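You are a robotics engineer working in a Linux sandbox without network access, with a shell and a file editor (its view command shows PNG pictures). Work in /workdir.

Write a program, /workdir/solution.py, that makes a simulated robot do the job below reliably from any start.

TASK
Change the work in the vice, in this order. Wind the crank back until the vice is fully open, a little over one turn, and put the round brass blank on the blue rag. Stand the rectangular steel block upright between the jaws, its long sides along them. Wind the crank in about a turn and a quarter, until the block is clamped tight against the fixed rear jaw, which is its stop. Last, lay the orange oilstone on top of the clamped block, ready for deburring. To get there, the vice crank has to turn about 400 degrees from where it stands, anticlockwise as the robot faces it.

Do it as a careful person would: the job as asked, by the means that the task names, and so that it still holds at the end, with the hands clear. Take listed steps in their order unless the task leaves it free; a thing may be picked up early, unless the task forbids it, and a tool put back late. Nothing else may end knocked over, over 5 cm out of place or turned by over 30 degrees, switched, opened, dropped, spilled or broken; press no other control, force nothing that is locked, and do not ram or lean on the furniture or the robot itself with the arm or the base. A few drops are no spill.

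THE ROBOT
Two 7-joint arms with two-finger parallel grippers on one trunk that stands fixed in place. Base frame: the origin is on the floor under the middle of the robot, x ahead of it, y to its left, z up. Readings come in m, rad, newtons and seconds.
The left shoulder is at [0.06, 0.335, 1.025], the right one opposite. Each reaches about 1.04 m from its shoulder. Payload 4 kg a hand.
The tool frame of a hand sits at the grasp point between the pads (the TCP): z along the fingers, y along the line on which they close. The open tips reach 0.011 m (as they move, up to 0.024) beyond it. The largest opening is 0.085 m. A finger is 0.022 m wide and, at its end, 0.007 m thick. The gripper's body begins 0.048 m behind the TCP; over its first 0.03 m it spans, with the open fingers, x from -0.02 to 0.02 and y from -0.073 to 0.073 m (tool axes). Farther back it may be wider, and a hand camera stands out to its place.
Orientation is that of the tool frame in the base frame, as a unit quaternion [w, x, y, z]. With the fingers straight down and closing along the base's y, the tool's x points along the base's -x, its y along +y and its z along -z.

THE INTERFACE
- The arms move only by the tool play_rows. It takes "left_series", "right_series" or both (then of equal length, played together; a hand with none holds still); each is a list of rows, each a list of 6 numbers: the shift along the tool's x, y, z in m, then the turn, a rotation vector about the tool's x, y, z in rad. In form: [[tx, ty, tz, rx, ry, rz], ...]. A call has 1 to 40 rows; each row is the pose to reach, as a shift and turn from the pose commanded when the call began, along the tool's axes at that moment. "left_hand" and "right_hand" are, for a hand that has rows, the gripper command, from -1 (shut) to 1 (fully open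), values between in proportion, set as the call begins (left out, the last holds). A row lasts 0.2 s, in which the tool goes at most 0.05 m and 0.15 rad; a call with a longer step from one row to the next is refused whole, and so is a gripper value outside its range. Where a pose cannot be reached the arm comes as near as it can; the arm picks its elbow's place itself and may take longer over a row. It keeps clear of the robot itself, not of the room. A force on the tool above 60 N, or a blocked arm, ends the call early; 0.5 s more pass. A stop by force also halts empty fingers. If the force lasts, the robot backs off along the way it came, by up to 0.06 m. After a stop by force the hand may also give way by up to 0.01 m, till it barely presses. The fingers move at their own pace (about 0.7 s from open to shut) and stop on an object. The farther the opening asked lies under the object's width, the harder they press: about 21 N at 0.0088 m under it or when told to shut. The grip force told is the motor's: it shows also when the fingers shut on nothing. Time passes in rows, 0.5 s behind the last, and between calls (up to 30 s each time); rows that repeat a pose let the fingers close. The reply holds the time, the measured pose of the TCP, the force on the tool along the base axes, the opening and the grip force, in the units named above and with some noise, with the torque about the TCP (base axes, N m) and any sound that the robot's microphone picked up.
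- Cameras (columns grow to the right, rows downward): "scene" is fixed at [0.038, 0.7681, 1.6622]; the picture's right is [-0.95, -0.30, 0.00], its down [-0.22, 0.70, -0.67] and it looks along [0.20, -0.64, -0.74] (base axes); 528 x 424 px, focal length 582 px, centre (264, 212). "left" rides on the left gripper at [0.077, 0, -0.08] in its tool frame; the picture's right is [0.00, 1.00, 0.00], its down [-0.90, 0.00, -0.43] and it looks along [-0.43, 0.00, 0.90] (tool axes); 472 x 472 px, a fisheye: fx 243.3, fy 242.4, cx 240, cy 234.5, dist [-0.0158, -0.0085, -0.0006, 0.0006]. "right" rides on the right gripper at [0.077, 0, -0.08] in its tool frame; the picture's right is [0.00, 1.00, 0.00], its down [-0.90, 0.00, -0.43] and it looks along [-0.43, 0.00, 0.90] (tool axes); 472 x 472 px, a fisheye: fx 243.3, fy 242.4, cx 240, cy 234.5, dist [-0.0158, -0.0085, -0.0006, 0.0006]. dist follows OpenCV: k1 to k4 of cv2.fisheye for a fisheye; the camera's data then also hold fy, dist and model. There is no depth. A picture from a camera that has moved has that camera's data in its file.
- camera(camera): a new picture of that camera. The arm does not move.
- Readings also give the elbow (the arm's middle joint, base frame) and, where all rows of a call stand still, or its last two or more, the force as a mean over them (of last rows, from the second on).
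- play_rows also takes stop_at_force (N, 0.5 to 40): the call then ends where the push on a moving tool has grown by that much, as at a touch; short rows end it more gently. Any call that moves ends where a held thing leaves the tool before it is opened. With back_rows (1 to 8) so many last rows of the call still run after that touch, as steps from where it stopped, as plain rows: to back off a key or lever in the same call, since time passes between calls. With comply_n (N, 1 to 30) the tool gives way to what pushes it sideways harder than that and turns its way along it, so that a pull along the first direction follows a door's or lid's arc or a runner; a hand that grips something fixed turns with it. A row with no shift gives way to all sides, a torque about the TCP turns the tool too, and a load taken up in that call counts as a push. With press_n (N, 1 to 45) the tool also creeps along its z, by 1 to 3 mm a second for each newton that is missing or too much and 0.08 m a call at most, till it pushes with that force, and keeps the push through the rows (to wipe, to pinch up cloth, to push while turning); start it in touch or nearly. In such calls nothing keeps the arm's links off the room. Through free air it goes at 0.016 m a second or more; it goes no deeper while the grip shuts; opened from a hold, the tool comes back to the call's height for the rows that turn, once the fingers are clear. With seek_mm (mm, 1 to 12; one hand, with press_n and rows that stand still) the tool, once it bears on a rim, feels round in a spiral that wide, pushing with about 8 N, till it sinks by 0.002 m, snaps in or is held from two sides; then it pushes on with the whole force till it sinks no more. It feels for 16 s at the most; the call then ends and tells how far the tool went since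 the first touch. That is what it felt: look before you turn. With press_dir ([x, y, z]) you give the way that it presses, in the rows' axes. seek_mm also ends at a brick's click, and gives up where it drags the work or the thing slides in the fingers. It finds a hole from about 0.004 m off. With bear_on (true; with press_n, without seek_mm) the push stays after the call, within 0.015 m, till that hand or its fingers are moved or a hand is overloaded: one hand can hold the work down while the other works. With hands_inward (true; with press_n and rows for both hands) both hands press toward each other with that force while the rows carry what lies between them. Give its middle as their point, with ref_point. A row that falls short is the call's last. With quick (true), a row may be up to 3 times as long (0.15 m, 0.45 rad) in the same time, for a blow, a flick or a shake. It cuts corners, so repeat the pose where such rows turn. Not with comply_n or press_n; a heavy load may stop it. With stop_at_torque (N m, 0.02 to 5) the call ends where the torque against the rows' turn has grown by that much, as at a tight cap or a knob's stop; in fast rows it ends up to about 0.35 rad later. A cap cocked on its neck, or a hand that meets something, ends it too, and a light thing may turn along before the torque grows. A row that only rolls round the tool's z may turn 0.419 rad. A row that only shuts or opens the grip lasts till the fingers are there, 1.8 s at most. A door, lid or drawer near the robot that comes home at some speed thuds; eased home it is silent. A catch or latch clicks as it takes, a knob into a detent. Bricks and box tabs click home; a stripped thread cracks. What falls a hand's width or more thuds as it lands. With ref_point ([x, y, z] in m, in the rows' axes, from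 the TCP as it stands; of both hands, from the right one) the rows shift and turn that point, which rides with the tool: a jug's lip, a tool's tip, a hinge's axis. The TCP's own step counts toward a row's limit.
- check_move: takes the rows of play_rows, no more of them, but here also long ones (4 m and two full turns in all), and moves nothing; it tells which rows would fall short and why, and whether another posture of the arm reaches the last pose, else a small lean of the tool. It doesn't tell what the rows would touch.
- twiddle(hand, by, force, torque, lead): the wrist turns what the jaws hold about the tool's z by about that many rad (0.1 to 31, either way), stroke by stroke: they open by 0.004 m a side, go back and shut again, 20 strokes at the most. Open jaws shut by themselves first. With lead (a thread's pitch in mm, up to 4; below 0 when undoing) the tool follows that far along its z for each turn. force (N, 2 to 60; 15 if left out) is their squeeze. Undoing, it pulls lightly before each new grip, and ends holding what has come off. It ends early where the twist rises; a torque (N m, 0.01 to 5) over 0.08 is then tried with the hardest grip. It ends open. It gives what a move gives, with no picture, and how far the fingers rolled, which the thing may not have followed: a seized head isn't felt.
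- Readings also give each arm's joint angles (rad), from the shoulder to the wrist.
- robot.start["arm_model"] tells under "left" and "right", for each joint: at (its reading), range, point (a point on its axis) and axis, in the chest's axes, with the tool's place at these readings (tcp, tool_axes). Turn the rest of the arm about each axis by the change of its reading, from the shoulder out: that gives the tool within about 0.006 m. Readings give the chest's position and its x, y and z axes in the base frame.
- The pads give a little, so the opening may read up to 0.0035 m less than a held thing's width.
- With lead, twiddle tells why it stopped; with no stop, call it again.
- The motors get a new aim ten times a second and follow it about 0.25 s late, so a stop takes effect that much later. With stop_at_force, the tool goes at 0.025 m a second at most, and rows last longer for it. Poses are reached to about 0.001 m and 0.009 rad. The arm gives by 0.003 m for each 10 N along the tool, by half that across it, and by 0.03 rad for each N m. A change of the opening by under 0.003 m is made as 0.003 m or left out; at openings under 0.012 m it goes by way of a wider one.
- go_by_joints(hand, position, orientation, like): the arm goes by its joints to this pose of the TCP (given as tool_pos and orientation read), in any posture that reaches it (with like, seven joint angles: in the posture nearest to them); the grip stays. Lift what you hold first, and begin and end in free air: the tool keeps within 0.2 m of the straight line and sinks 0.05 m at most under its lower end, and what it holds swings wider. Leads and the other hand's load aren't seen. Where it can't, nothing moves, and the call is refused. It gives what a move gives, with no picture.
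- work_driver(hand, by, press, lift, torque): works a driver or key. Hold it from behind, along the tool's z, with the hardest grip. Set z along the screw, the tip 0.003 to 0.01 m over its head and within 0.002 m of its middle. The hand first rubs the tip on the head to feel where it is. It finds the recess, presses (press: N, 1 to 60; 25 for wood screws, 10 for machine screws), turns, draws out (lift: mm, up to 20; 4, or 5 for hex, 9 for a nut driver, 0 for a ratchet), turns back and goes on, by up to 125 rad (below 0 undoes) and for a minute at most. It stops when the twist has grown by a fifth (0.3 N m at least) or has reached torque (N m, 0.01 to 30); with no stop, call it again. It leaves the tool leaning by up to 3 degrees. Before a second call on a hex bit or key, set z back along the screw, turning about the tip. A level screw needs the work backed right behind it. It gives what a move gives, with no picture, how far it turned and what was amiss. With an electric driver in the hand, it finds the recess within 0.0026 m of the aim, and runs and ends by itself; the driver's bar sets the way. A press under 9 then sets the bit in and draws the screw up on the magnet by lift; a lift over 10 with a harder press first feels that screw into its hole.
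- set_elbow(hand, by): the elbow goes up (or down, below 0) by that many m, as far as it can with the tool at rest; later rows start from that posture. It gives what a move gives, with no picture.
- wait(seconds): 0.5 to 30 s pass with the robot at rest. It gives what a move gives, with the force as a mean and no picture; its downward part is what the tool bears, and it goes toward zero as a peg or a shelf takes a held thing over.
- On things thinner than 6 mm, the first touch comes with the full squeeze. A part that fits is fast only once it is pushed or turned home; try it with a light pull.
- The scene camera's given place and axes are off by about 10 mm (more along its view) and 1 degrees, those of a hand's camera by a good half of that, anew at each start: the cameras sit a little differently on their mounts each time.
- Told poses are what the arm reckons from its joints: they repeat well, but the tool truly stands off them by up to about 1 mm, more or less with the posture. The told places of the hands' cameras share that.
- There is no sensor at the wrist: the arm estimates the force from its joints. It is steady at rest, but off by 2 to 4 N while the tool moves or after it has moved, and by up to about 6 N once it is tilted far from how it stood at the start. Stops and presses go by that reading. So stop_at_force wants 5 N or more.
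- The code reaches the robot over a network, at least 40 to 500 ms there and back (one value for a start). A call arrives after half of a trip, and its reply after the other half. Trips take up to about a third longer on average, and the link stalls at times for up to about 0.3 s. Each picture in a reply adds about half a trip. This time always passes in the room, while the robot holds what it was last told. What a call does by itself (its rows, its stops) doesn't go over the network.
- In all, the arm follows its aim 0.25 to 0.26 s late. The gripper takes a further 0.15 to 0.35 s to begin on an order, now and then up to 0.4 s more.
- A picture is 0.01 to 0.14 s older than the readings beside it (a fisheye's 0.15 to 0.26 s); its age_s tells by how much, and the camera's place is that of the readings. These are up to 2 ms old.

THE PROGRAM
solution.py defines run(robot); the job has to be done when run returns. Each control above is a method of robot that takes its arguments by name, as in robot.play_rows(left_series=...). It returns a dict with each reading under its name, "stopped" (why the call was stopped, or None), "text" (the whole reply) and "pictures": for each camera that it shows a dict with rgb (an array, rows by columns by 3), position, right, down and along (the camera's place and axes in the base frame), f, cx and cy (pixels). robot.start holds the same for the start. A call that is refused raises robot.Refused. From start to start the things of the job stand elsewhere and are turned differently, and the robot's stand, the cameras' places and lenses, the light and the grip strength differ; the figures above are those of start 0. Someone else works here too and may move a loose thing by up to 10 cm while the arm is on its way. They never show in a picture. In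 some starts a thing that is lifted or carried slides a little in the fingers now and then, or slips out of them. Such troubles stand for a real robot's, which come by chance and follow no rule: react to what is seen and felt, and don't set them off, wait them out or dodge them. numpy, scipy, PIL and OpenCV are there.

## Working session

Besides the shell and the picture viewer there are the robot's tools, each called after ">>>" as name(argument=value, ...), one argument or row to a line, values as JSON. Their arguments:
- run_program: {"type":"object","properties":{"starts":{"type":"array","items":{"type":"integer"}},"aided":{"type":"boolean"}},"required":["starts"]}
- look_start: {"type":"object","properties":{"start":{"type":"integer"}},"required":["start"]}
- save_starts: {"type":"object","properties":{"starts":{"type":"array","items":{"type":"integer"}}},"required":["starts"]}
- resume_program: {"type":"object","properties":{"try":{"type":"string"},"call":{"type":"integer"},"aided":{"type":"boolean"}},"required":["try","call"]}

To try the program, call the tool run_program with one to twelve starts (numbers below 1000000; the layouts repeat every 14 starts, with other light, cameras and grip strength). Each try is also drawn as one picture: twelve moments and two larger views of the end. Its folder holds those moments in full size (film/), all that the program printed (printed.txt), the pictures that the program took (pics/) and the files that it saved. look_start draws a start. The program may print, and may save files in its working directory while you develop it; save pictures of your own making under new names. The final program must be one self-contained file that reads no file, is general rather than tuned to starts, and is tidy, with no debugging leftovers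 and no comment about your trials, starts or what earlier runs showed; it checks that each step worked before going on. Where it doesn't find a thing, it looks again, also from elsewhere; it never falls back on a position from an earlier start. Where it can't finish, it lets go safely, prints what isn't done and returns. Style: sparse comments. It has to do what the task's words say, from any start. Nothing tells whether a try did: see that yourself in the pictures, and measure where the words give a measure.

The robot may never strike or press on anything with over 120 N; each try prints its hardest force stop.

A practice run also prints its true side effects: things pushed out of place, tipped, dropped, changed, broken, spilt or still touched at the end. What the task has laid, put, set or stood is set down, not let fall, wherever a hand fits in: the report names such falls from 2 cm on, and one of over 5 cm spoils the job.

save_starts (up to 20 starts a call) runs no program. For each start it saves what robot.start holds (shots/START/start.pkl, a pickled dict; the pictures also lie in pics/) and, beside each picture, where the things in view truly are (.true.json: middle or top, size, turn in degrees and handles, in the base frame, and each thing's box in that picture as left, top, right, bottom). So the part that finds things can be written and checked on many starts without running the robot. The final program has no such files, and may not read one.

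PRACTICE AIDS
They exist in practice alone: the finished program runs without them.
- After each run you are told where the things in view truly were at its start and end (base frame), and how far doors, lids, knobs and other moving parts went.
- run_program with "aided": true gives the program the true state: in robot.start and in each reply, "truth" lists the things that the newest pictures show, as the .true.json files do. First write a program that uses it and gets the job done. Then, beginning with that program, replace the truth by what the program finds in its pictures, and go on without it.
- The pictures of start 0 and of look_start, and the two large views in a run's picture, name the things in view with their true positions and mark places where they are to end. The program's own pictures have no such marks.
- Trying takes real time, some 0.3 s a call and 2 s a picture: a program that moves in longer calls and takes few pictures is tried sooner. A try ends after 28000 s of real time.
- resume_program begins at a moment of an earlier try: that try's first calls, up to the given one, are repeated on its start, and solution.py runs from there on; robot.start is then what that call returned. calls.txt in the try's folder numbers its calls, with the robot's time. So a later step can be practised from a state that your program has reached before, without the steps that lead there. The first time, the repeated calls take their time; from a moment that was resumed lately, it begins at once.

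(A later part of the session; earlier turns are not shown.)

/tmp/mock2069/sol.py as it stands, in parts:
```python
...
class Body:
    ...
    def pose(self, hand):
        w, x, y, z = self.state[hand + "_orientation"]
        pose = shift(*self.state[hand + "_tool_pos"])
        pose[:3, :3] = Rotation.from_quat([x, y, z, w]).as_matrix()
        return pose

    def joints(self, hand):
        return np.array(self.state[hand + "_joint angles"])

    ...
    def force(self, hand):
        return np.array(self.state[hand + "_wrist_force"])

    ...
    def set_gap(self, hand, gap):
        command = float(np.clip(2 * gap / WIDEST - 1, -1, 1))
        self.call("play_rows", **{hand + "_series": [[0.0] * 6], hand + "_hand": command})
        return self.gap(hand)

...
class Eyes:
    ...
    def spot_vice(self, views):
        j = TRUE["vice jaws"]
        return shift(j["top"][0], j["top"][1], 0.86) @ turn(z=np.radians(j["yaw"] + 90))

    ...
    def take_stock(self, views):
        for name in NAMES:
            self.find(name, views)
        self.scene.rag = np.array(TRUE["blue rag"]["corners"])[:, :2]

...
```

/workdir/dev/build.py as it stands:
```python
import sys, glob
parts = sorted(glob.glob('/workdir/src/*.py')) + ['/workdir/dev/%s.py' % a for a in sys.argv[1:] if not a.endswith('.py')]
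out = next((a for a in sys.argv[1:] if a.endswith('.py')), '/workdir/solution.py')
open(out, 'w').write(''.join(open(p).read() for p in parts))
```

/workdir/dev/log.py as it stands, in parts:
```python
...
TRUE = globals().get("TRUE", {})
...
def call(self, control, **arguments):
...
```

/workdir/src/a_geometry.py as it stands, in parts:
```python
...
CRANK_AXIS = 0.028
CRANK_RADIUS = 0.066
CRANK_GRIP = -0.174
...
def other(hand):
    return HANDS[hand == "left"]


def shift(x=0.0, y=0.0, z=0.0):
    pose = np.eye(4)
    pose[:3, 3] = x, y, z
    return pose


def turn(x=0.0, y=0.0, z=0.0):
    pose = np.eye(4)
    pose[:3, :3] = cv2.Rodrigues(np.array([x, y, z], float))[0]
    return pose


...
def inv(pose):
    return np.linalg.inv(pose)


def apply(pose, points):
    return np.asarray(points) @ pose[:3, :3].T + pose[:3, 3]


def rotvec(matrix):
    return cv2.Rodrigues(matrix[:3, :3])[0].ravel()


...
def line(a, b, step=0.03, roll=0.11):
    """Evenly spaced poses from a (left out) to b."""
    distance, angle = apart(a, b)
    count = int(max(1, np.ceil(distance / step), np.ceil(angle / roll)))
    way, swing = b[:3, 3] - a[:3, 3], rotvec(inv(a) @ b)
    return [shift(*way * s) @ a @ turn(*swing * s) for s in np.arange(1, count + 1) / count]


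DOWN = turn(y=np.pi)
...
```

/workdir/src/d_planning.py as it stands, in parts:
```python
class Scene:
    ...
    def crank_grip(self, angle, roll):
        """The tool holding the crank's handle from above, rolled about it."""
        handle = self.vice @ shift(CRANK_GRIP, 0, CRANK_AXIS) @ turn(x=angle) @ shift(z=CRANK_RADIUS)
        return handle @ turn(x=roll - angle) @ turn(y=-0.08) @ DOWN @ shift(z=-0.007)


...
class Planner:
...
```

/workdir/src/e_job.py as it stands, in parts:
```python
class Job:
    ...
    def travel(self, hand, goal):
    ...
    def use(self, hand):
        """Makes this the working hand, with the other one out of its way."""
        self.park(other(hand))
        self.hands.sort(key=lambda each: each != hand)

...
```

>>> run_program(
  starts=[2,7],
  aided=true,
)

```text
start 2: the program crashed; ended at 347 s after 190 calls; force stops 0; side effects: vice block tipped; picture: runs/007_start2/film.png
truly, at the start (base frame, m): vice crank middle [0.316, -0.027, 0.907], turned to 399.6 degrees (shut 0.0, open 3312.0); short brass blank middle [0.423, -0.079, 0.925], turned 135.0 degrees; blue rag middle [0.598, 0.081, 0.863], its own corners [[0.587, 0.221, 0.863], [0.461, 0.066, 0.866], [0.612, -0.059, 0.864], [0.738, 0.091, 0.863]], 100% lying open; milled steel block middle [0.591, -0.177, 0.89], turned -33.0 degrees; vice jaws top [0.404, -0.093, 0.905], turned -135.0 degrees; oilstone middle [0.434, -0.248, 0.872], turned -40.0 degrees; vice jaw middle [0.38, -0.069, 0.922], slid to 0.0056 (shut -0.002, open 0.046); gauge lever middle [0.768, 0.259, 1.157], turned to 0.0 degrees (shut 0.0, open 70.0); emergency stop middle [0.616, -0.354, 1.335], slid to 0.0 (shut 0.0, open 0.008); cleaner stop button middle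 [0.647, -0.091, 0.902], slid to -0.0 (shut 0.0, open 0.004); cleaner start button middle [0.671, -0.066, 0.902], slid to -0.0 (shut 0.0, open 0.004); cleaner timer middle [0.745, 0.016, 0.9], turned to -45.0 degrees (shut -45.0, open 45.0); cleaner power switch middle [0.78, 0.049, 0.898], turned to -22.0 degrees (shut -22.0, open 22.0); scrap tin middle [0.566, -0.325, 0.89], turned -135.0 degrees; steel offcut middle [0.561, -0.308, 0.871], turned -135.0 degrees; cleaner lid middle [0.795, -0.101, 1.031], turned to -0.0 degrees (shut 0.0, open 104.0)
truly, at the end (base frame, m): vice crank middle [0.341, -0.002, 0.872], turned to 230.0 degrees (shut 0.0, open 3312.0); short brass blank middle [0.602, 0.079, 0.882], turned 134.0 degrees; blue rag middle [0.598, 0.081, 0.863], its own corners [[0.587, 0.221, 0.863], [0.461, 0.066, 0.866], [0.612, -0.059, 0.864], [0.738, 0.091, 0.863]], 100% lying open; milled steel block middle [0.411, -0.098, 0.958], turned 45.0 degrees; vice jaws top [0.404, -0.093, 0.905], turned -135.0 degrees; oilstone middle [0.434, -0.248, 0.872], turned -40.0 degrees; vice jaw middle [0.378, -0.067, 0.922], slid to 0.0032 (shut -0.002, open 0.046); cleaner stop button middle [0.647, -0.091, 0.902], slid to -0.0 (shut 0.0, open 0.004); cleaner start button middle [0.671, -0.066, 0.902], slid to -0.0 (shut 0.0, open 0.004); cleaner lid middle [0.795, -0.101, 1.031], turned to -0.0 degrees (shut 0.0, open 104.0); cleaner timer middle [0.745, 0.016, 0.9], turned to -45.0 degrees (shut -45.0, open 45.0); steel offcut middle [0.561, -0.308, 0.871], turned -135.0 degrees; scrap tin middle [0.566, -0.325, 0.89], turned -135.0 degrees; steel offcut middle [0.553, -0.338, 0.868], turned -135.0 degrees; steel offcut middle [0.583, -0.33, 0.869], turned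 -135.0 degrees; ultrasonic cleaner middle [0.799, -0.106, 0.944], turned -135.0 degrees
truly, parts that move: vice crank turns from 0 (shut) to 3312 (open) degrees: 399.6 at the start, 230 to 399.8 on the way, 230 at the end; vice jaw slides from -2 (shut) to 46 (open) mm: 5.6 at the start, 3.2 to 5.6 on the way, 3.2 at the end; gauge lever turns from 0 (shut) to 70 (open) degrees: 0 at the start, 0 to 0 on the way, 0 at the end; emergency stop slides from 0 (shut) to 8 (open) mm: 0 at the start, 0 to 0 on the way, 0 at the end; cleaner stop button slides from 0 (shut) to 4 (open) mm: -0 at the start, -0 to -0 on the way, -0 at the end; cleaner start button slides from 0 (shut) to 4 (open) mm: -0 at the start, -0 to -0 on the way, -0 at the end; cleaner timer turns from -45 (shut) to 45 (open) degrees: -45 at the start, -45 to -45 on the way, -45 at the end; cleaner power switch turns from -22 (shut) to 22 (open) degrees: -22 at the start, -22 to -22 on the way, -22 at the end
TILTED {'name': 'milled steel block', 'centre': [0.409, -0.099, 0.959], 'size': [0.07, 0.04, 0.06], 'yaw': 45.0, 'tilt': 60, 'foot_top_z': [0.926, 0.991]}
TILTED {'name': 'milled steel block', 'centre': [0.409, -0.099, 0.959], 'size': [0.07, 0.04, 0.06], 'yaw': 45.0, 'tilt': 60, 'foot_top_z': [0.926, 0.991]}
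TILTED {'name': 'milled steel block', 'centre': [0.409, -0.099, 0.958], 'size': [0.07, 0.04, 0.06], 'yaw': 45.0, 'tilt': 55, 'foot_top_z': [0.925, 0.992]}
TILTED {'name': 'milled steel block', 'centre': [0.409, -0.099, 0.958], 'size': [0.07, 0.04, 0.06], 'yaw': 45.0, 'tilt': 55, 'foot_top_z': [0.925, 0.992]}
TILTED {'name': 'milled steel block', 'centre': [0.41, -0.099, 0.958], 'size': [0.07, 0.04, 0.06], 'yaw': 45.0, 'tilt': 54, 'foot_top_z': [0.925, 0.992]}
TILTED {'name': 'milled steel block', 'centre': [0.41, -0.099, 0.958], 'size': [0.07, 0.04, 0.06], 'yaw': 45.0, 'tilt': 54, 'foot_top_z': [0.925, 0.992]}
TILTED {'name': 'milled steel block', 'centre': [0.41, -0.098, 0.958], 'size': [0.07, 0.04, 0.06], 'yaw': 45.0, 'tilt': 55, 'foot_top_z': [0.925, 0.992]}
TILTED {'name': 'milled steel block', 'centre': [0.41, -0.098, 0.958], 'size': [0.07, 0.04, 0.06], 'yaw': 45.0, 'tilt': 55, 'foot_top_z': [0.925, 0.992]}
TILTED {'name': 'milled steel block', 'centre': [0.41, -0.098, 0.958], 'size': [0.07, 0.04, 0.06], 'yaw': 45.0, 'tilt': 55, 'foot_top_z': [0.925, 0.992]}
TILTED {'name': 'milled steel block', 'centre': [0.41, -0.098, 0.958], 'size': [0.07, 0.04, 0.06], 'yaw': 45.0, 'tilt': 55, 'foot_top_z': [0.925, 0.992]}
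TILTED {'name': 'milled steel block', 'centre': [0.411, -0.098, 0.958], 'size': [0.07, 0.04, 0.06], 'yaw': 45.0, 'tilt': 54, 'foot_top_z': [0.925, 0.992]}
Traceback (most recent call last):
  File "solution.py", line 787, in run
    Job(robot).run()
    ~~~~~~~~~~~~~~^^
  File "solution.py", line 775, in run
    self.bring("block")
    ~~~~~~~~~~^^^^^^^^^
  File "solution.py", line 894, in wrapped
    out = _f(self, *a, **k)
  File "solution.py", line 768, in bring
    raise Trouble(f"the {name} would not stay in its place")
<run_path>.Trouble: the block would not stay in its place

start 7: the program crashed; ended at 176 s after 80 calls; force stops 0; side effects: vice crank is still touched; picture: runs/007_start7/film.png
truly, at the start (base frame, m): vice crank middle [0.292, 0.254, 0.907], turned to 399.6 degrees (shut 0.0, open 3312.0); short brass blank middle [0.405, 0.293, 0.925], turned 180.0 degrees; blue rag middle [0.416, 0.53, 0.863], its own corners [[0.309, 0.621, 0.863], [0.329, 0.423, 0.866], [0.525, 0.44, 0.864], [0.508, 0.636, 0.863]], 100% lying open; milled steel block middle [0.608, 0.338, 0.89], turned 88.0 degrees; vice jaws top [0.402, 0.27, 0.905], turned -90.0 degrees; oilstone middle [0.602, 0.206, 0.872], turned 92.0 degrees; vice jaw middle [0.367, 0.27, 0.922], slid to 0.0056 (shut -0.002, open 0.046); gauge lever middle [0.411, 0.776, 1.157], turned to 0.0 degrees (shut 0.0, open 70.0); cleaner stop button middle [0.572, 0.443, 0.902], slid to -0.0 (shut 0.0, open 0.004); cleaner start button middle [0.572, 0.478, 0.902], slid to -0.0 (shut 0.0, open 0.004); cleaner lid middle [0.684, 0.54, 1.031], turned to -0.0 degrees (shut 0.0, open 104.0); cleaner timer middle [0.565, 0.588, 0.9], turned to -45.0 degrees (shut -45.0, open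 45.0); gauge on button middle [0.432, 0.812, 1.093], slid to -0.0 (shut 0.0, open 0.004); cleaner power switch middle [0.567, 0.636, 0.898], turned to -22.0 degrees (shut -22.0, open 22.0)
truly, at the end (base frame, m): vice crank middle [0.292, 0.294, 0.882], turned to 255.2 degrees (shut 0.0, open 3312.0); short brass blank middle [0.405, 0.293, 0.925], turned 180.0 degrees; blue rag middle [0.416, 0.53, 0.863], its own corners [[0.309, 0.621, 0.863], [0.329, 0.423, 0.866], [0.525, 0.44, 0.864], [0.508, 0.636, 0.863]], 100% lying open; milled steel block middle [0.608, 0.338, 0.89], turned 88.0 degrees; vice jaws top [0.402, 0.27, 0.905], turned -90.0 degrees; oilstone middle [0.602, 0.206, 0.872], turned 92.0 degrees; vice jaw middle [0.365, 0.27, 0.922], slid to 0.0035 (shut -0.002, open 0.046); cleaner stop button middle [0.572, 0.443, 0.902], slid to -0.0 (shut 0.0, open 0.004); cleaner start button middle [0.572, 0.478, 0.902], slid to -0.0 (shut 0.0, open 0.004); gauge lever middle [0.411, 0.776, 1.157], turned to 0.0 degrees (shut 0.0, open 70.0); cabinet door middle [0.309, 0.321, 0.466], turned to 0.0 degrees (shut 0.0, open 115.0); cleaner timer middle [0.565, 0.588, 0.9], turned to -45.0 degrees (shut -45.0, open 45.0); gauge on button middle [0.432, 0.812, 1.093], slid to -0.0 (shut 0.0, open 0.004); steel offcut middle [0.664, 0.229, 0.871], turned -90.0 degrees
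truly, parts that move: vice crank turns from 0 (shut) to 3312 (open) degrees: 399.6 at the start, 254.1 to 399.9 on the way, 255.2 at the end; vice jaw slides from -2 (shut) to 46 (open) mm: 5.6 at the start, 3.5 to 5.6 on the way, 3.5 at the end; gauge lever turns from 0 (shut) to 70 (open) degrees: 0 at the start, 0 to 0 on the way, 0 at the end; cleaner stop button slides from 0 (shut) to 4 (open) mm: -0 at the start, -0 to -0 on the way, -0 at the end; cleaner start button slides from 0 (shut) to 4 (open) mm: -0 at the start, -0 to -0 on the way, -0 at the end; cleaner lid turns from 0 (shut) to 104 (open) degrees: -0 at the start, -0 to -0 on the way, -0 at the end; cleaner timer turns from -45 (shut) to 45 (open) degrees: -45 at the start, -45 to -45 on the way, -45 at the end; gauge on button slides from 0 (shut) to 4 (open) mm: -0 at the start, -0 to -0 on the way, -0 at the end
Traceback (most recent call last):
  File "solution.py", line 787, in run
    Job(robot).run()
    ~~~~~~~~~~~~~~^^
  File "solution.py", line 774, in run
    self.bring("blank")
    ~~~~~~~~~~^^^^^^^^^
  File "solution.py", line 894, in wrapped
    out = _f(self, *a, **k)
  File "solution.py", line 764, in bring
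    self.pick_and_place(name)
    ~~~~~~~~~~~~~~~~~~~^^^^^^
  File "solution.py", line 894, in wrapped
    out = _f(self, *a, **k)
  File "solution.py", line 748, in pick_and_place
    plan = self.hover(name)
  File "solution.py", line 894, in wrapped
    out = _f(self, *a, **k)
  File "solution.py", line 737, in hover
    self.use(plan.hand)
    ~~~~~~~~^^^^^^^^^^^
  File "solution.py", line 617, in use
    self.park(other(hand))
    ~~~~~~~~~^^^^^^^^^^^^^
  File "solution.py", line 894, in wrapped
    out = _f(self, *a, **k)
  File "solution.py", line 612, in park
    self.travel(hand, self.planner.rest[hand])
    ~~~~~~~~~~~^^^^^^^^^^^^^^^^^^^^^^^^^^^^^^^
  File "solution.py", line 602, in travel
    stops = self.planner.route(hand, goal)
  File "solution.py", line 894, in wrapped
    out = _f(self, *a, **k)
  File "solution.py", line 481, in route
    raise Trouble(f"the {hand} arm has no free way")
<run_path>.Trouble: the right arm has no free way
```

```bash
cd /workdir && grep -n -A32 '> wind' runs/007_start2/log.txt | cut -c1-260 | head -50; echo; grep -A40 '> wind' runs/007_start7/log.txt | cut -c1-260
```

```text
180:> wind 0 15
181-   crank right 1.3s
182-> park left
183-60 115.4 go_by_joints {} p [0.373, 0.0455, 1.0404] F [0.0, 0.9, -0.6] gap 0.0851 crank 399.6  
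184-61 118.7 go_by_joints {} p [0.2348, -0.0081, 1.0032] F [0.6, 1.5, -0.2] gap 0.0851 crank 399.6  
185-62 120.3 play_rows {'right_series': 1, 'right_hand': -0.15294117647058836} p [0.235, -0.0082, 1.0035] F [1.4, 1.7, -1.1] gap 0.0363 crank 399.6  ["right joints allow a turn about the tool's z of: [4.014, -2.094]"]
186-63 123.6 play_rows {'right_series': 13, 'stop_at_force': 8} p [0.2492, -0.0011, 0.9445] F [0.4, -0.1, 0.7] gap 0.0363 crank 399.6  ["right joints allow a turn about the tool's z of: [5.236, -2.269]"]
187-64 125.0 play_rows {'right_series': 1, 'right_hand': -1.0} p [0.2495, -0.0007, 0.9447] F [1.5, 0.5, 0.6] gap 0.0196 crank 399.8  ["right joints allow a turn about the tool's z of: [5.236, -2.269]"]
188-> stroke right 0.26 -0.87 15
189-65 128.6 play_rows {'right_series': 15, 'stop_at_force': 15} p [0.2896, 0.0395, 0.959] F [-4.3, -3.4, 0.7] gap 0.0196 crank 352.4  ["right joints allow a turn about the tool's z of: [4.887, -2.094]"]
190-   angle 349.3
191-66 130.4 play_rows {'right_series': 1, 'right_hand': -0.15294117647058836} p [0.2896, 0.0395, 0.9591] F [-1.1, 0.0, 0.7] gap 0.0359 crank 352.4  ["right joints allow a turn about the tool's z of: [4.887, -2.269]"]
192-67 133.1 play_rows {'right_series': 10} p [0.2892, 0.0391, 0.9593] F [1.1, 1.1, 1.2] gap 0.0359 crank 352.4  ["right joints allow a turn about the tool's z of: [5.236, -2.443]"]
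193-68 134.6 play_rows {'right_series': 1, 'right_hand': -1.0} p [0.2865, 0.0366, 0.9572] F [-3.6, -2.6, 0.6] gap 0.0192 crank 350.9  ["right joints allow a turn about the tool's z of: [5.236, -2.443]"]
194-> stroke right 0.44 -0.87 15
195-69 138.2 play_rows {'right_series': 15, 'stop_at_force': 15} p [0.3214, 0.072, 0.927] F [-7.5, -6.5, 0.7] gap 0.0192 crank 301.8  ["right joints allow a turn about the tool's z of: [5.061, -2.269]"]
196-   angle 299.1
197-70 139.8 play_rows {'right_series': 1, 'right_hand': -0.15294117647058836} p [0.3214, 0.072, 0.927] F [0.1, 1.1, 0.6] gap 0.0359 crank 301.8  ["right joints allow a turn about the tool's z of: [5.061, -2.269]"]
198-71 142.4 play_rows {'right_series': 9} p [0.3234, 0.0727, 0.9278] F [0.7, 0.8, 0.1] gap 0.0359 crank 301.8  ["right joints allow a turn about the tool's z of: [4.363, -2.793]"]
199-72 143.7 play_rows {'right_series': 1, 'right_hand': -1.0} p [0.3197, 0.069, 0.9252] F [-6.9, -5.5, 0.5] gap 0.0192 crank 301.6  ["right joints allow a turn about the tool's z of: [4.363, -2.793]"]
200-> stroke right 0.44 -0.87 15
201-73 147.3 play_rows {'right_series': 15, 'stop_at_force': 15} p [0.327, 0.0765, 0.8759] F [-7.9, -9.9, 5.0] gap 0.0192 crank 257.5  ["right joints allow a turn about the tool's z of: [5.061, -2.094]"]
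202-   angle 248.5
203-74 148.9 play_rows {'right_series': 1, 'right_hand': -0.15294117647058836} p [0.327, 0.0764, 0.8758] F [-0.2, 0.2, -0.4] gap 0.0359 crank 257.4  ["right joints allow a turn about the tool's z of: [5.061, -2.269]"]
204-75 151.0 play_rows {'right_series': 7} p [0.3265, 0.0769, 0.8682] F [1.3, 0.4, -0.3] gap 0.0359 crank 257.4  ["right joints allow a turn about the tool's z of: [3.316, -2.793]"]
205-76 152.5 play_rows {'right_series': 1, 'right_hand': -1.0} p [0.3271, 0.0769, 0.8688] F [2.2, 1.9, 1.5] gap 0.0192 crank 257.5  ["right joints allow a turn about the tool's z of: [3.316, -2.793]"]
206-> stroke right 0.26 -0.87 15
207-77 155.2 play_rows {'right_series': 15, 'stop_at_force': 15} p [0.3156, 0.0658, 0.8416] F [-2.5, 0.3, -0.3] gap 0.0192 crank 230.1 stopped in row 10 (right hand): the force on the tool changed by as much as was asked; the commanded pose now lies on the row
208-   angle 219.5
209-78 156.4 play_rows {'right_series': 1, 'right_hand': -0.15294117647058836} p [0.3169, 0.0672, 0.8444] F [-0.6, 0.9, 0.0] gap 0.0359 crank 230.1  ["right joints allow a turn about the tool's z of: [5.236, -2.443]"]
210-79 157.8 play_rows {'right_series': 3} p [0.3126, 0.0626, 0.8437] F [0.0, 1.9, 0.8] gap 0.0359 crank 230.1  ["right joints allow a turn about the tool's z of: [5.061, -2.269]"]
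211-80 159.4 play_rows {'right_series': 5} p [0.3304, 0.0867, 0.8942] F [-0.7, 0.5, 0.7] gap 0.0359 crank 230.1  ["right joints allow a turn about the tool's z of: [4.887, -1.92]"]
212-> bring blank

> wind 0 15
   crank right 0.8s
> park left
50 112.2 go_by_joints {} p [0.2693, 0.6049, 1.14] F [0.0, -2.1, -1.4] gap 0.0853 crank 399.6  
51 115.2 go_by_joints {} p [0.0598, 0.6048, 1.2251] F [-0.1, -2.9, -0.7] gap 0.0853 crank 399.6  
52 119.2 go_by_joints {} p [0.407, -0.056, 1.1044] F [0.7, 1.5, 0.1] gap 0.0853 crank 399.6  
53 123.1 go_by_joints {} p [0.223, 0.1936, 0.9957] F [1.6, 0.1, 0.1] gap 0.0853 crank 399.6  
54 124.8 play_rows {'right_series': 1, 'right_hand': -0.15294117647058836} p [0.2222, 0.1945, 0.9961] F [1.3, 1.1, 1.3] gap 0.0364 crank 399.6  ["right joints allow a turn about the tool's z of: [5.76, -2.094]"]
55 128.0 play_rows {'right_series': 12, 'stop_at_force': 8} p [0.2283, 0.2239, 0.9452] F [2.2, 1.0, -0.7] gap 0.0364 crank 399.6  ["right joints allow a turn about the tool's z of: [4.538, -2.094]"]
56 129.5 play_rows {'right_series': 1, 'right_hand': -1.0} p [0.228, 0.224, 0.9456] F [1.6, 0.7, 1.3] gap 0.0192 crank 399.9  ["right joints allow a turn about the tool's z of: [4.538, -2.094]"]
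> stroke right 0.52 -0.7 15
57 132.7 play_rows {'right_series': 12, 'stop_at_force': 15} p [0.2279, 0.2679, 0.9617] F [-0.4, -4.6, 5.7] gap 0.0192 crank 362.9  ["right joints allow a turn about the tool's z of: [5.061, -1.222]"]
   angle 359.6
58 134.4 play_rows {'right_series': 1, 'right_hand': -0.15294117647058836} p [0.2279, 0.2678, 0.9617] F [-0.5, 0.6, 2.0] gap 0.0359 crank 362.8  ["right joints allow a turn about the tool's z of: [5.061, -1.222]"]
59 136.8 play_rows {'right_series': 7} p [0.2277, 0.2699, 0.9595] F [3.1, 1.4, 0.6] gap 0.0359 crank 362.8  ["right joints allow a turn about the tool's z of: [3.665, -2.094]"]
60 138.1 play_rows {'right_series': 1, 'right_hand': -1.0} p [0.2274, 0.267, 0.9566] F [2.5, -4.0, 0.2] gap 0.0192 crank 361.2  ["right joints allow a turn about the tool's z of: [3.665, -2.094]"]
> stroke right 0.52 -0.52 15
61 140.7 play_rows {'right_series': 9, 'stop_at_force': 15} p [0.2274, 0.2983, 0.9511] F [2.2, -9.0, 0.1] gap 0.0195 crank 334.5  ['right hand out of reach, approached as far as the arm can: row 9 (row 9: the arm would meet the other arm; short by 0.004 m and 
   angle 332.8
62 142.4 play_rows {'right_series': 1, 'right_hand': -0.15294117647058836} p [0.2274, 0.2984, 0.9512] F [1.6, 0.5, 0.1] gap 0.0359 crank 334.5  ["right joints allow a turn about the tool's z of: [0.0, -1.396]"]
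63 144.6 play_rows {'right_series': 6} p [0.2278, 0.3, 0.9564] F [2.0, 2.1, 0.4] gap 0.0359 crank 334.5  ["right joints allow a turn about the tool's z of: [5.934, -2.269]"]
64 146.2 play_rows {'right_series': 1, 'right_hand': -1.0} p [0.2277, 0.2956, 0.9517] F [2.5, -6.2, -0.3] gap 0.0195 crank 333.5  ["right joints allow a turn about the tool's z of: [5.934, -2.269]"]
> stroke right 0.7 -0.7 15
65 148.5 play_rows {'right_series': 12, 'stop_at_force': 15} p [0.2277, 0.3161, 0.9389] F [0.5, -7.9, 1.7] gap 0.0195 crank 313.4  ['right hand out of reach, approached as far as the arm can: row 8 (row 8: the arm would meet the other arm; short by 0.006 m and
   angle 310.5
66 150.3 play_rows {'right_series': 1, 'right_hand': -0.15294117647058836} p [0.2277, 0.3161, 0.9389] F [0.8, 1.1, 1.9] gap 0.0364 crank 313.4  ["right joints allow a turn about the tool's z of: [0.0, -1.745]"]
67 151.9 play_rows {'right_series': 4} p [0.2262, 0.3222, 0.9413] F [2.6, 1.7, 0.2] gap 0.0364 crank 313.4  ["right joints allow a turn about the tool's z of: [5.934, -2.269]"]
68 153.2 play_rows {'right_series': 1, 'right_hand': -1.0} p [0.2268, 0.3164, 0.9351] F [0.8, -8.6, 0.2] gap 0.0195 crank 313.0  ["right joints allow a turn about the tool's z of: [5.934, -2.269]"]
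> stroke right 0.7 -0.7 15
69 155.4 play_rows {'right_series': 12, 'stop_at_force': 15} p [0.2269, 0.3267, 0.9223] F [-0.6, -12.4, -0.1] gap 0.0192 crank 299.1  ['right hand out of reach, approached as far as the arm can: row 7 (row 7: the arm would meet the other arm; short by 0.006 m 
   angle 291.8
70 157.2 play_rows {'right_series': 1, 'right_hand': -0.15294117647058836} p [0.2269, 0.3266, 0.9222] F [1.1, 0.9, -0.4] gap 0.0359 crank 299.0  ["right joints allow a turn about the tool's z of: [0.0, -1.92]"]
71 158.7 play_rows {'right_series': 3} p [0.228, 0.3346, 0.922] F [2.1, 0.7, -0.1] gap 0.0359 crank 299.0  ["right joints allow a turn about the tool's z of: [3.142, -2.094]"]
72 160.2 play_rows {'right_series': 1, 'right_hand': -1.0} p [0.228, 0.3295, 0.9174] F [0.9, -6.5, -0.3] gap 0.0192 crank 298.8  ["right joints allow a turn about the tool's z of: [3.142, -2.094]"]
> stroke right 0.61 -0.7 15
73 162.1 play_rows {'right_series': 12, 'stop_at_force': 15} p [0.2278, 0.3337, 0.9063] F [0.0, -8.0, 1.9] gap 0.0192 crank 289.2  ['right hand out of reach, approached as far as the arm can: row 5 (row 5: the arm would meet the other arm; short by 0.003 m and
   angle 278.3
74 163.8 play_rows {'right_series': 1, 'right_hand': -0.15294117647058836} p [0.2278, 0.3337, 0.9062] F [0.7, 0.3, 1.0] gap 0.0359 crank 289.2  ["right joints allow a turn about the tool's z of: [2.269, -1.92]"]
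75 166.0 play_rows {'right_series': 3} p [0.2266, 0.3358, 0.9042] F [0.7, -0.2, 0.7] gap 0.0359 crank 289.2  ["right joints allow a turn about the tool's z of: [3.142, -2.094]"]
76 167.5 play_rows {'right_series': 1, 'right_hand': -1.0} p [0.2256, 0.3363, 0.9042] F [0.1, 0.6, 2.1] gap 0.0192 crank 289.2  ["right joints allow a turn about the tool's z of: [3.142, -2.094]"]
> stroke right 0.61 -0.7 15
```

View /workdir/runs/007_start2/film.png

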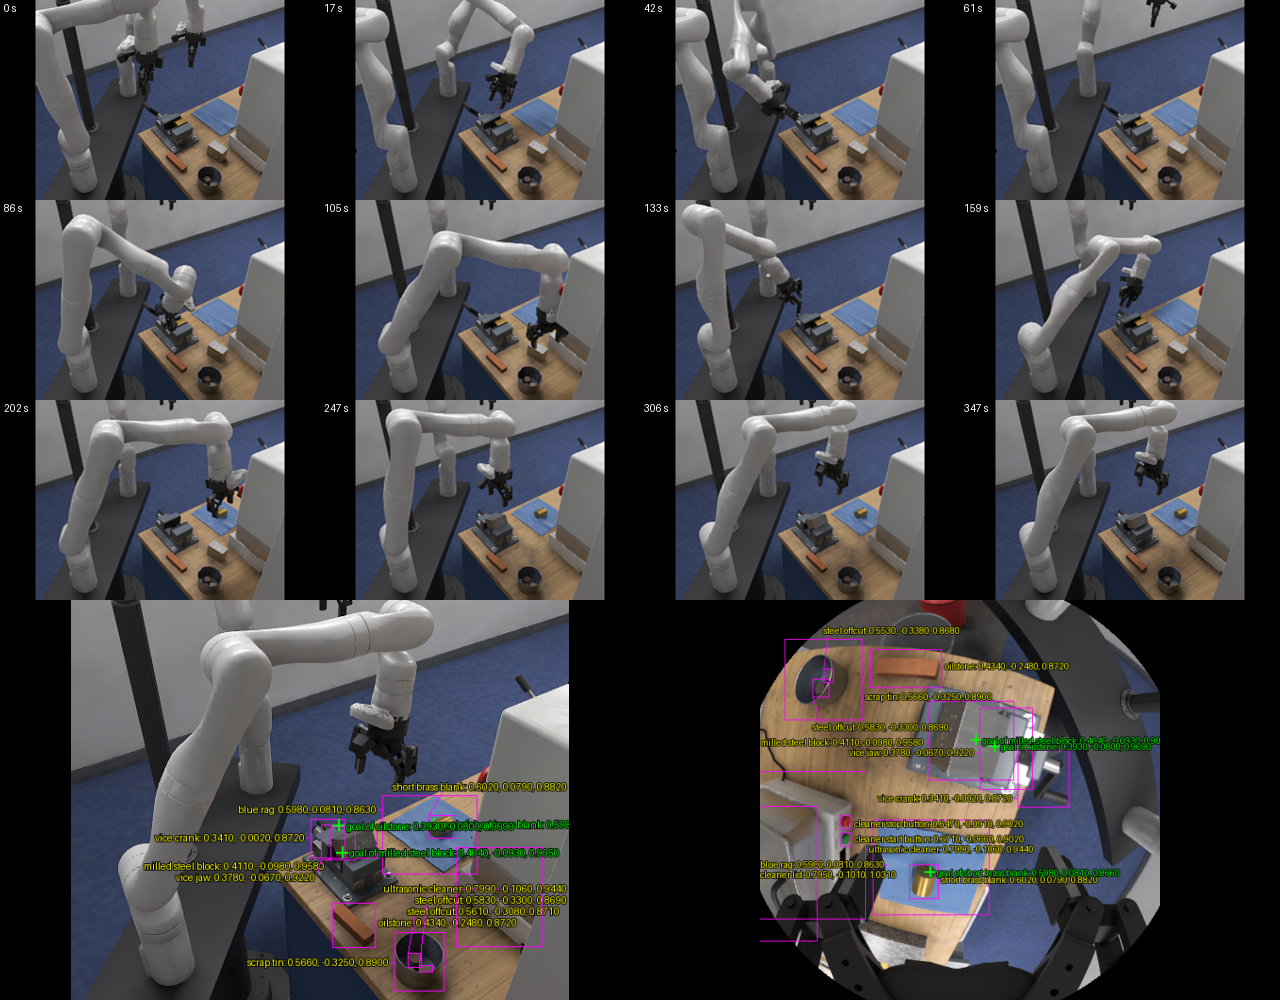

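```bash
cd /workdir && grep -h 'stopped in' runs/007_start*/log.txt | cut -c100-520 | head -4; grep -h 'would meet' runs/007_start7/log.txt | cut -c150-420 | head -2; grep -n 'wind' runs/007_start2/log.txt | head -2
cat > dev/ex5.py <<'E'


def run(robot):
    J = Job(robot); B = J.body; S = J.scene
    S.vice = J.eyes.spot_vice([]); J.planner = Planner(B, S); J.eyes.take_stock([])
    hand = "right"; J.use(hand)
    def show(tag, goal):
        P = B.pose(hand); e = inv(goal) @ P
        a = np.radians(TRUE["vice crank"]["now"])
        H = apply(inv(P), apply(S.vice, (CRANK_GRIP, -CRANK_RADIUS * np.sin(a), CRANK_AXIS + CRANK_RADIUS * np.cos(a))))
        print("%-7s" % tag, "err", (e[:3, 3] * 1000).round(1), np.degrees(rotvec(e)).round(1), "F", (B.force(hand) @ P[:3, :3]).round(1), "T %.2f" % (np.array(B.state[hand + "_wrist_torque"]) @ P[:3, 0]), "crank", TRUE["vice crank"]["now"], "H", (H[1:] * 1000).round(1), B.state["stopped"] or "")
    angle = np.radians(399.6); roll = 0.35
    cmd = S.crank_grip(angle, roll) @ shift(z=-0.06); J.travel(hand, cmd); B.set_gap(hand, 0.036); show("hover", cmd)
    def play(poses, **kw):
        nonlocal cmd
        back = inv(cmd)
        B.call("play_rows", right_series=[np.r_[(back @ p)[:3, 3], rotvec(back @ p)].tolist() for p in poses], **kw); cmd = poses[-1]
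    play(line(cmd, S.crank_grip(angle, roll), 0.01)); show("down", cmd)
    for k in range(8):
        B.call("wait", seconds=0.5); show("wait", cmd)
        B.set_gap(hand, 0); show("shut", cmd)
        by = -0.8
        play([S.crank_grip(angle + by * t, roll + by * t) for t in np.arange(1, 15) / 14]); show("stroke", cmd)
        B.call("wait", seconds=0.5); show("wait", cmd)
        B.set_gap(hand, 0.036); show("open", cmd)
        angle = np.radians(TRUE["vice crank"]["now"]); print("lag", np.degrees(angle), )
        play(line(cmd, S.crank_grip(angle, roll))); show("back", cmd)
E
python3 dev/build.py aided log ex5
```

```text
3, -0.3] gap 0.0192 crank 230.1 stopped in row 10 (right hand): the force on the tool changed by as much as was asked; the commanded pose now lies on the row's line, as far along as the tool got ["right joints allow a turn about the tool's z of: [5.236, -2.443]", "stopped in row 10 (right hand): the force on the tool changed by as much as was asked; the commanded pose now lies on the row's li
 -1.6] gap 0.05 crank 230.1 stopped in row 10 (right hand): the force on the tool changed by as much as was asked; the commanded pose now lies on the row's line, as far along as the tool got ["right joints allow a turn about the tool's z of: [1.745, -4.712]", "stopped in row 10 (right hand): the force on the tool changed by as much as was asked; the commanded pose now lies on the row's li
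.1, -5.7] gap 0.04 crank 230.1 stopped in row 6 (right hand): the force on the tool changed by as much as was asked; the commanded pose now lies on the row's line, as far along as the tool got ["right joints allow a turn about the tool's z of: [3.316, -4.014]", "stopped in row 6 (right hand): the force on the tool changed by as much as was asked; the commanded pose now lies on the row's lin
, 2.5] gap 0.0187 crank 254.1 stopped in row 12 (right hand): the force on the tool changed by as much as was asked; the commanded pose now lies on the row's line, as far along as the tool got ["right joints allow a turn about the tool's z of: [5.061, -1.222]", "stopped in row 12 (right hand): the force on the tool changed by as much as was asked; the commanded pose now lies on the row's li
 reach, approached as far as the arm can: row 9 (row 9: the arm would meet the other arm; short by 0.004 m and 0.052 rad)', "right joints allow a turn about the tool's z of: [0.0, -
f reach, approached as far as the arm can: row 8 (row 8: the arm would meet the other arm; short by 0.006 m and 0.087 rad)', "right joints allow a turn about the tool's z of: [0.0, -
180:> wind 0 15
```

>>> run_program(
  starts=[2],
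  aided=true,
)

```text
start 2: the program ran to its end; ended at 108 s after 54 calls; force stops 0; side effects: none; picture: runs/008_start2/film.png
truly, at the start (base frame, m): vice crank middle [0.316, -0.027, 0.907], turned to 399.6 degrees (shut 0.0, open 3312.0); short brass blank middle [0.423, -0.079, 0.925], turned 135.0 degrees; blue rag middle [0.598, 0.081, 0.863], its own corners [[0.587, 0.221, 0.863], [0.461, 0.066, 0.866], [0.612, -0.059, 0.864], [0.738, 0.091, 0.863]], 100% lying open; milled steel block middle [0.591, -0.177, 0.89], turned -33.0 degrees; vice jaws top [0.404, -0.093, 0.905], turned -135.0 degrees; oilstone middle [0.434, -0.248, 0.872], turned -40.0 degrees; vice jaw middle [0.38, -0.069, 0.922], slid to 0.0056 (shut -0.002, open 0.046); gauge lever middle [0.768, 0.259, 1.157], turned to 0.0 degrees (shut 0.0, open 70.0); emergency stop middle [0.616, -0.354, 1.335], slid to 0.0 (shut 0.0, open 0.008); cleaner stop button middle [0.647, -0.091, 0.902], slid to -0.0 (shut 0.0, open 0.004); cleaner start button middle [0.671, -0.066, 0.902], slid to -0.0 (shut 0.0, open 0.004); cleaner timer middle [0.745, 0.016, 0.9], turned to -45.0 degrees (shut -45.0, open 45.0); cleaner power switch middle [0.78, 0.049, 0.898], turned to -22.0 degrees (shut -22.0, open 22.0); scrap tin middle [0.566, -0.325, 0.89], turned -135.0 degrees; steel offcut middle [0.561, -0.308, 0.871], turned -135.0 degrees; cleaner lid middle [0.795, -0.101, 1.031], turned to -0.0 degrees (shut 0.0, open 104.0)
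truly, at the end (base frame, m): vice crank middle [0.313, -0.03, 0.904], turned to 51.1 degrees (shut 0.0, open 3312.0); short brass blank middle [0.423, -0.079, 0.925], turned 135.0 degrees; blue rag middle [0.598, 0.081, 0.863], its own corners [[0.587, 0.221, 0.863], [0.461, 0.066, 0.866], [0.612, -0.059, 0.864], [0.738, 0.091, 0.863]], 100% lying open; milled steel block middle [0.591, -0.177, 0.89], turned -33.0 degrees; vice jaws top [0.404, -0.093, 0.905], turned -135.0 degrees; oilstone middle [0.434, -0.248, 0.872], turned -40.0 degrees; vice jaw middle [0.376, -0.065, 0.922], slid to 0.0007 (shut -0.002, open 0.046); steel offcut middle [0.561, -0.308, 0.871], turned -135.0 degrees
truly, parts that move: vice crank turns from 0 (shut) to 3312 (open) degrees: 399.6 at the start, 51.1 to 399.7 on the way, 51.1 at the end; vice jaw slides from -2 (shut) to 46 (open) mm: 5.6 at the start, 0.7 to 5.6 on the way, 0.7 at the end; gauge lever turns from 0 (shut) to 70 (open) degrees: 0 at the start, 0 to 0 on the way, 0 at the end; emergency stop slides from 0 (shut) to 8 (open) mm: 0 at the start, 0 to 0 on the way, 0 at the end; cleaner stop button slides from 0 (shut) to 4 (open) mm: -0 at the start, -0 to -0 on the way, -0 at the end; cleaner start button slides from 0 (shut) to 4 (open) mm: -0 at the start, -0 to -0 on the way, -0 at the end; cleaner timer turns from -45 (shut) to 45 (open) degrees: -45 at the start, -45 to -45 on the way, -45 at the end; cleaner power switch turns from -22 (shut) to 22 (open) degrees: -22 at the start, -22 to -22 on the way, -22 at the end
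4. ] [ 0.1  0.1 -0.1] F [ 0.6 -0.7 -0.2] T -0.30 crank 227.5 H [-0.1  7.7] 
lag 227.5
back    err [ 0.5 -0.2 -0.7] [0.  0.1 0. ] F [-0.2  0.8 -0.4] T 0.14 crank 227.5 H [0.2 7.7] 
wait    err [ 0.2 -0.  -0.2] [ 0.1 -0.   0. ] F [0.2 1.7 0.3] T 0.27 crank 227.5 H [0.  7.2] 
shut    err [-0.  -0.   0.1] [ 0.1 -0.   0. ] F [0.2 2.1 0.5] T 0.10 crank 227.5 H [0.1 6.9] 
stroke  err [ 0.2  3.1 -1.9] [-0.2  0.1 -0.1] F [ 0.9  8.6 -3.5] T 0.17 crank 184.8 H [0.1 7.2] 
wait    err [ 0.2  2.9 -1.9] [-0.1  0.1 -0.1] F [ 1.1  8.5 -3.7] T 0.21 crank 184.7 H [0.1 7.2] 
open    err [ 0.2  2.9 -1.9] [ 0.1  0.2 -0.1] F [1.1 0.6 0.3] T -0.03 crank 184.6 H [0.  7.2] 
lag 184.6
back    err [ 0.7 -0.4 -0. ] [0.  0.4 0. ] F [-0.4  0.4  0.7] T 0.08 crank 184.6 H [0.4 7. ] 
wait    err [-0.1 -0.1  0.6] [ 0.   0.1 -0.1] F [-0.1  0.4  0. ] T 0.08 crank 184.6 H [0.1 6.4] 
shut    err [0.  0.  0.6] [ 0.   0.1 -0.1] F [-0.2  0.7 -0.2] T 0.03 crank 184.7 H [0.1 6.4] 
stroke  err [0.2 1.6 0.5] [-0.  -0.1 -0.1] F [2.1 6.8 2.3] T 0.04 crank 140.2 H [-0.   6.9] 
wait    err [0.2 1.6 0.4] [ 0.2  0.  -0.1] F [2.4 6.7 2.9] T -0.07 crank 140.1 H [-0.1  7. ] 
open    err [0.2 1.6 0.4] [ 0.2  0.  -0.1] F [0.4 0.8 0.2] T -0.03 crank 140.1 H [-0.1  7. ] 
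lag 140.1
back    err [-0.1  0.2 -0.1] [0.  0.1 0.2] F [-0.7  1.1 -0.2] T 0.08 crank 140.1 H [-0.2  7.1] 
wait    err [-0.1  0.2 -0.1] [ 0.1 -0.1  0.2] F [-0.6  1.  -0.2] T 0.10 crank 140.1 H [-0.2  7.1] 
shut    err [ 0.   0.1 -0. ] [0.1 0.  0.1] F [ 0.4  1.4 -0.2] T 0.28 crank 140.1 H [-0.1  7. ] 
stroke  err [0.3 0.8 1.1] [ 0.3  0.1 -0.2] F [1.7 6.1 6.2] T -0.12 crank 95.6 H [0.  7.2] 
wait    err [0.3 0.7 1. ] [ 0.3  0.1 -0.2] F [1.7 5.9 5.8] T -0.13 crank 95.5 H [0.  7.2] 
open    err [0.3 0.6 1. ] [ 0.4  0.  -0.2] F [1.3 0.1 0.9] T -0.20 crank 95.5 H [0.1 7.2] 
lag 95.5
back    err [ 0.4  0.2 -0.3] [ 0.1  0.1 -0.1] F [0.  0.1 0. ] T -0.05 crank 95.5 H [-0.1  7.3] 
wait    err [-0.   0.4  0.1] [ 0.1 -0.  -0.1] F [0.3 1.1 0.7] T 0.07 crank 95.5 H [-0.3  6.9] 
shut    err [-0.   0.1  0.1] [ 0.1 -0.  -0.1] F [ 0.4 -0.1  0.6] T -0.10 crank 95.5 H [-0.   6.9] 
stroke  err [ 0.2 -0.3  1.2] [ 0.3  0.2 -0.1] F [2.8 1.  4.3] T 0.12 crank 51.1 H [-0.1  7.4] 
wait    err [ 0.2 -0.3  1.2] [ 0.3  0.1 -0.1] F [3.6 2.  4. ] T 0.16 crank 51.1 H [-0.1  7.4] 
open    err [ 0.2 -0.2  1.1] [ 0.3  0.1 -0.1] F [ 1.5  0.3 -0.4] T -0.11 crank 51.1 H [-0.1  7.5] 
lag 51.1
back    err [ 0.1 -0.1 -0.4] [ 0.1 -0.  -0.1] F [-0.   0.3 -0.3] T 0.03 crank 51.1 H [0.2 7.4]
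```

```bash
cd /workdir && cat > dev/ex6.py <<'E'


def run(robot):
    import re
    J = Job(robot); B = J.body; S = J.scene
    S.vice = J.eyes.spot_vice([]); J.planner = Planner(B, S); J.eyes.take_stock([])
    hand = "right" if S.vice[1, 3] > 0 else "left"; J.use(hand); sg = 1 if hand == "right" else -1
    cmd = S.crank_grip(0.7 * sg, 0.35 * sg) @ shift(z=-0.06); J.travel(hand, cmd); B.set_gap(hand, 0.036)
    out = []
    for pitch in (-0.08, 0.05, 0.2):
        for deg in (360, 330, 300, 270, 240, 210, 180):
            rolls = np.radians(np.arange(25, -31, -5)) * sg
            a = np.radians(deg) * sg
            poses = [S.vice @ shift(CRANK_GRIP, 0, CRANK_AXIS) @ turn(x=a) @ shift(z=CRANK_RADIUS) @ turn(x=r - a) @ turn(y=pitch) @ DOWN @ shift(z=-0.007) for r in rolls]
            back = inv(cmd)
            rep = robot.check_move(**{hand + "_series": [np.r_[(back @ p)[:3, 3], rotvec(back @ p)].tolist() for p in poses]})
            out.append((pitch, deg, poses, rep["text"], B.joints(other(hand)), hand))
    pickle.dump(out, open("out.pkl", "wb"))
E
python3 dev/build.py aided log ex6
```

```text
(no output)
```

>>> run_program(
  starts=[7,11],
  aided=true,
)

```text
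start 7: the program ran to its end; ended at 23 s after 26 calls; force stops 0; side effects: none; picture: runs/009_start7/film.png
truly, at the start (base frame, m): vice crank middle [0.292, 0.254, 0.907], turned to 399.6 degrees (shut 0.0, open 3312.0); short brass blank middle [0.405, 0.293, 0.925], turned 180.0 degrees; blue rag middle [0.416, 0.53, 0.863], its own corners [[0.309, 0.621, 0.863], [0.329, 0.423, 0.866], [0.525, 0.44, 0.864], [0.508, 0.636, 0.863]], 100% lying open; milled steel block middle [0.608, 0.338, 0.89], turned 88.0 degrees; vice jaws top [0.402, 0.27, 0.905], turned -90.0 degrees; oilstone middle [0.602, 0.206, 0.872], turned 92.0 degrees; vice jaw middle [0.367, 0.27, 0.922], slid to 0.0056 (shut -0.002, open 0.046); gauge lever middle [0.411, 0.776, 1.157], turned to 0.0 degrees (shut 0.0, open 70.0); cleaner stop button middle [0.572, 0.443, 0.902], slid to -0.0 (shut 0.0, open 0.004); cleaner start button middle [0.572, 0.478, 0.902], slid to -0.0 (shut 0.0, open 0.004); cleaner lid middle [0.684, 0.54, 1.031], turned to -0.0 degrees (shut 0.0, open 104.0); cleaner timer middle [0.565, 0.588, 0.9], turned to -45.0 degrees (shut -45.0, open 45.0); gauge on button middle [0.432, 0.812, 1.093], slid to -0.0 (shut 0.0, open 0.004); cleaner power switch middle [0.567, 0.636, 0.898], turned to -22.0 degrees (shut -22.0, open 22.0)
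truly, at the end (base frame, m): vice crank middle [0.292, 0.254, 0.907], turned to 399.6 degrees (shut 0.0, open 3312.0); short brass blank middle [0.405, 0.293, 0.925], turned 180.0 degrees; blue rag middle [0.416, 0.53, 0.863], its own corners [[0.309, 0.621, 0.863], [0.329, 0.423, 0.866], [0.525, 0.44, 0.864], [0.508, 0.636, 0.863]], 100% lying open; milled steel block middle [0.608, 0.338, 0.89], turned 88.0 degrees; vice jaws top [0.402, 0.27, 0.905], turned -90.0 degrees; oilstone middle [0.602, 0.206, 0.872], turned 92.0 degrees; vice jaw middle [0.367, 0.27, 0.922], slid to 0.0056 (shut -0.002, open 0.046); gauge lever middle [0.411, 0.776, 1.157], turned to 0.0 degrees (shut 0.0, open 70.0); cleaner stop button middle [0.572, 0.443, 0.902], slid to -0.0 (shut 0.0, open 0.004); gauge on button middle [0.432, 0.812, 1.093], slid to -0.0 (shut 0.0, open 0.004)
truly, parts that move: vice crank turns from 0 (shut) to 3312 (open) degrees: 399.6 at the start, 399.6 to 399.6 on the way, 399.6 at the end; vice jaw slides from -2 (shut) to 46 (open) mm: 5.6 at the start, 5.6 to 5.6 on the way, 5.6 at the end; gauge lever turns from 0 (shut) to 70 (open) degrees: 0 at the start, 0 to 0 on the way, 0 at the end; cleaner stop button slides from 0 (shut) to 4 (open) mm: -0 at the start, -0 to -0 on the way, -0 at the end; cleaner start button slides from 0 (shut) to 4 (open) mm: -0 at the start, -0 to -0 on the way, -0 at the end; cleaner lid turns from 0 (shut) to 104 (open) degrees: -0 at the start, -0 to -0 on the way, -0 at the end; cleaner timer turns from -45 (shut) to 45 (open) degrees: -45 at the start, -45 to -45 on the way, -45 at the end; gauge on button slides from 0 (shut) to 4 (open) mm: -0 at the start, -0 to -0 on the way, -0 at the end

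start 11: the program ran to its end; ended at 22 s after 29 calls; force stops 0; side effects: none; picture: runs/009_start11/film.png
truly, at the start (base frame, m): vice crank middle [0.242, -0.196, 0.907], turned to 399.6 degrees (shut 0.0, open 3312.0); short brass blank middle [0.355, -0.157, 0.925], turned 180.0 degrees; blue rag middle [0.366, 0.08, 0.863], its own corners [[0.259, 0.171, 0.863], [0.279, -0.027, 0.866], [0.475, -0.01, 0.864], [0.458, 0.186, 0.863]], 100% lying open; milled steel block middle [0.503, -0.092, 0.89], turned -54.0 degrees; vice jaws top [0.352, -0.18, 0.905], turned -90.0 degrees; oilstone middle [0.557, -0.243, 0.872], turned 89.0 degrees; vice jaw middle [0.317, -0.18, 0.922], slid to 0.0056 (shut -0.002, open 0.046); gauge lever middle [0.361, 0.326, 1.157], turned to 0.0 degrees (shut 0.0, open 70.0); cleaner lid middle [0.634, 0.09, 1.031], turned to -0.0 degrees (shut 0.0, open 104.0); cleaner start button middle [0.522, 0.028, 0.902], slid to -0.0 (shut 0.0, open 0.004); cleaner stop button middle [0.522, -0.007, 0.902], slid to -0.0 (shut 0.0, open 0.004); gauge on button middle [0.382, 0.362, 1.093], slid to -0.0 (shut 0.0, open 0.004); cleaner timer middle [0.515, 0.138, 0.9], turned to -45.0 degrees (shut -45.0, open 45.0); gauge zero button middle [0.382, 0.398, 1.093], slid to -0.0 (shut 0.0, open 0.004); cleaner power switch middle [0.517, 0.186, 0.898], turned to -22.0 degrees (shut -22.0, open 22.0); gauge probe middle [0.415, 0.38, 1.055], slid to 0.0 (shut 0.0, open 0.105)
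truly, at the end (base frame, m): vice crank middle [0.242, -0.196, 0.907], turned to 399.6 degrees (shut 0.0, open 3312.0); short brass blank middle [0.355, -0.157, 0.925], turned 180.0 degrees; blue rag middle [0.366, 0.08, 0.863], its own corners [[0.259, 0.171, 0.863], [0.279, -0.027, 0.866], [0.475, -0.01, 0.864], [0.458, 0.186, 0.863]], 100% lying open; milled steel block middle [0.503, -0.092, 0.89], turned -54.0 degrees; vice jaws top [0.352, -0.18, 0.905], turned -90.0 degrees; oilstone middle [0.557, -0.243, 0.872], turned 89.0 degrees; vice jaw middle [0.317, -0.18, 0.922], slid to 0.0056 (shut -0.002, open 0.046); cleaner stop button middle [0.522, -0.007, 0.902], slid to -0.0 (shut 0.0, open 0.004); cleaner start button middle [0.522, 0.028, 0.902], slid to -0.0 (shut 0.0, open 0.004); cleaner timer middle [0.515, 0.138, 0.9], turned to -45.0 degrees (shut -45.0, open 45.0)
truly, parts that move: vice crank turns from 0 (shut) to 3312 (open) degrees: 399.6 at the start, 399.6 to 399.6 on the way, 399.6 at the end; vice jaw slides from -2 (shut) to 46 (open) mm: 5.6 at the start, 5.6 to 5.6 on the way, 5.6 at the end; gauge lever turns from 0 (shut) to 70 (open) degrees: 0 at the start, 0 to 0 on the way, 0 at the end; cleaner lid turns from 0 (shut) to 104 (open) degrees: -0 at the start, -0 to -0 on the way, -0 at the end; cleaner start button slides from 0 (shut) to 4 (open) mm: -0 at the start, -0 to -0 on the way, -0 at the end; cleaner stop button slides from 0 (shut) to 4 (open) mm: -0 at the start, -0 to -0 on the way, -0 at the end; gauge on button slides from 0 (shut) to 4 (open) mm: -0 at the start, -0 to -0 on the way, -0 at the end; cleaner timer turns from -45 (shut) to 45 (open) degrees: -45 at the start, -45 to -45 on the way, -45 at the end
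```

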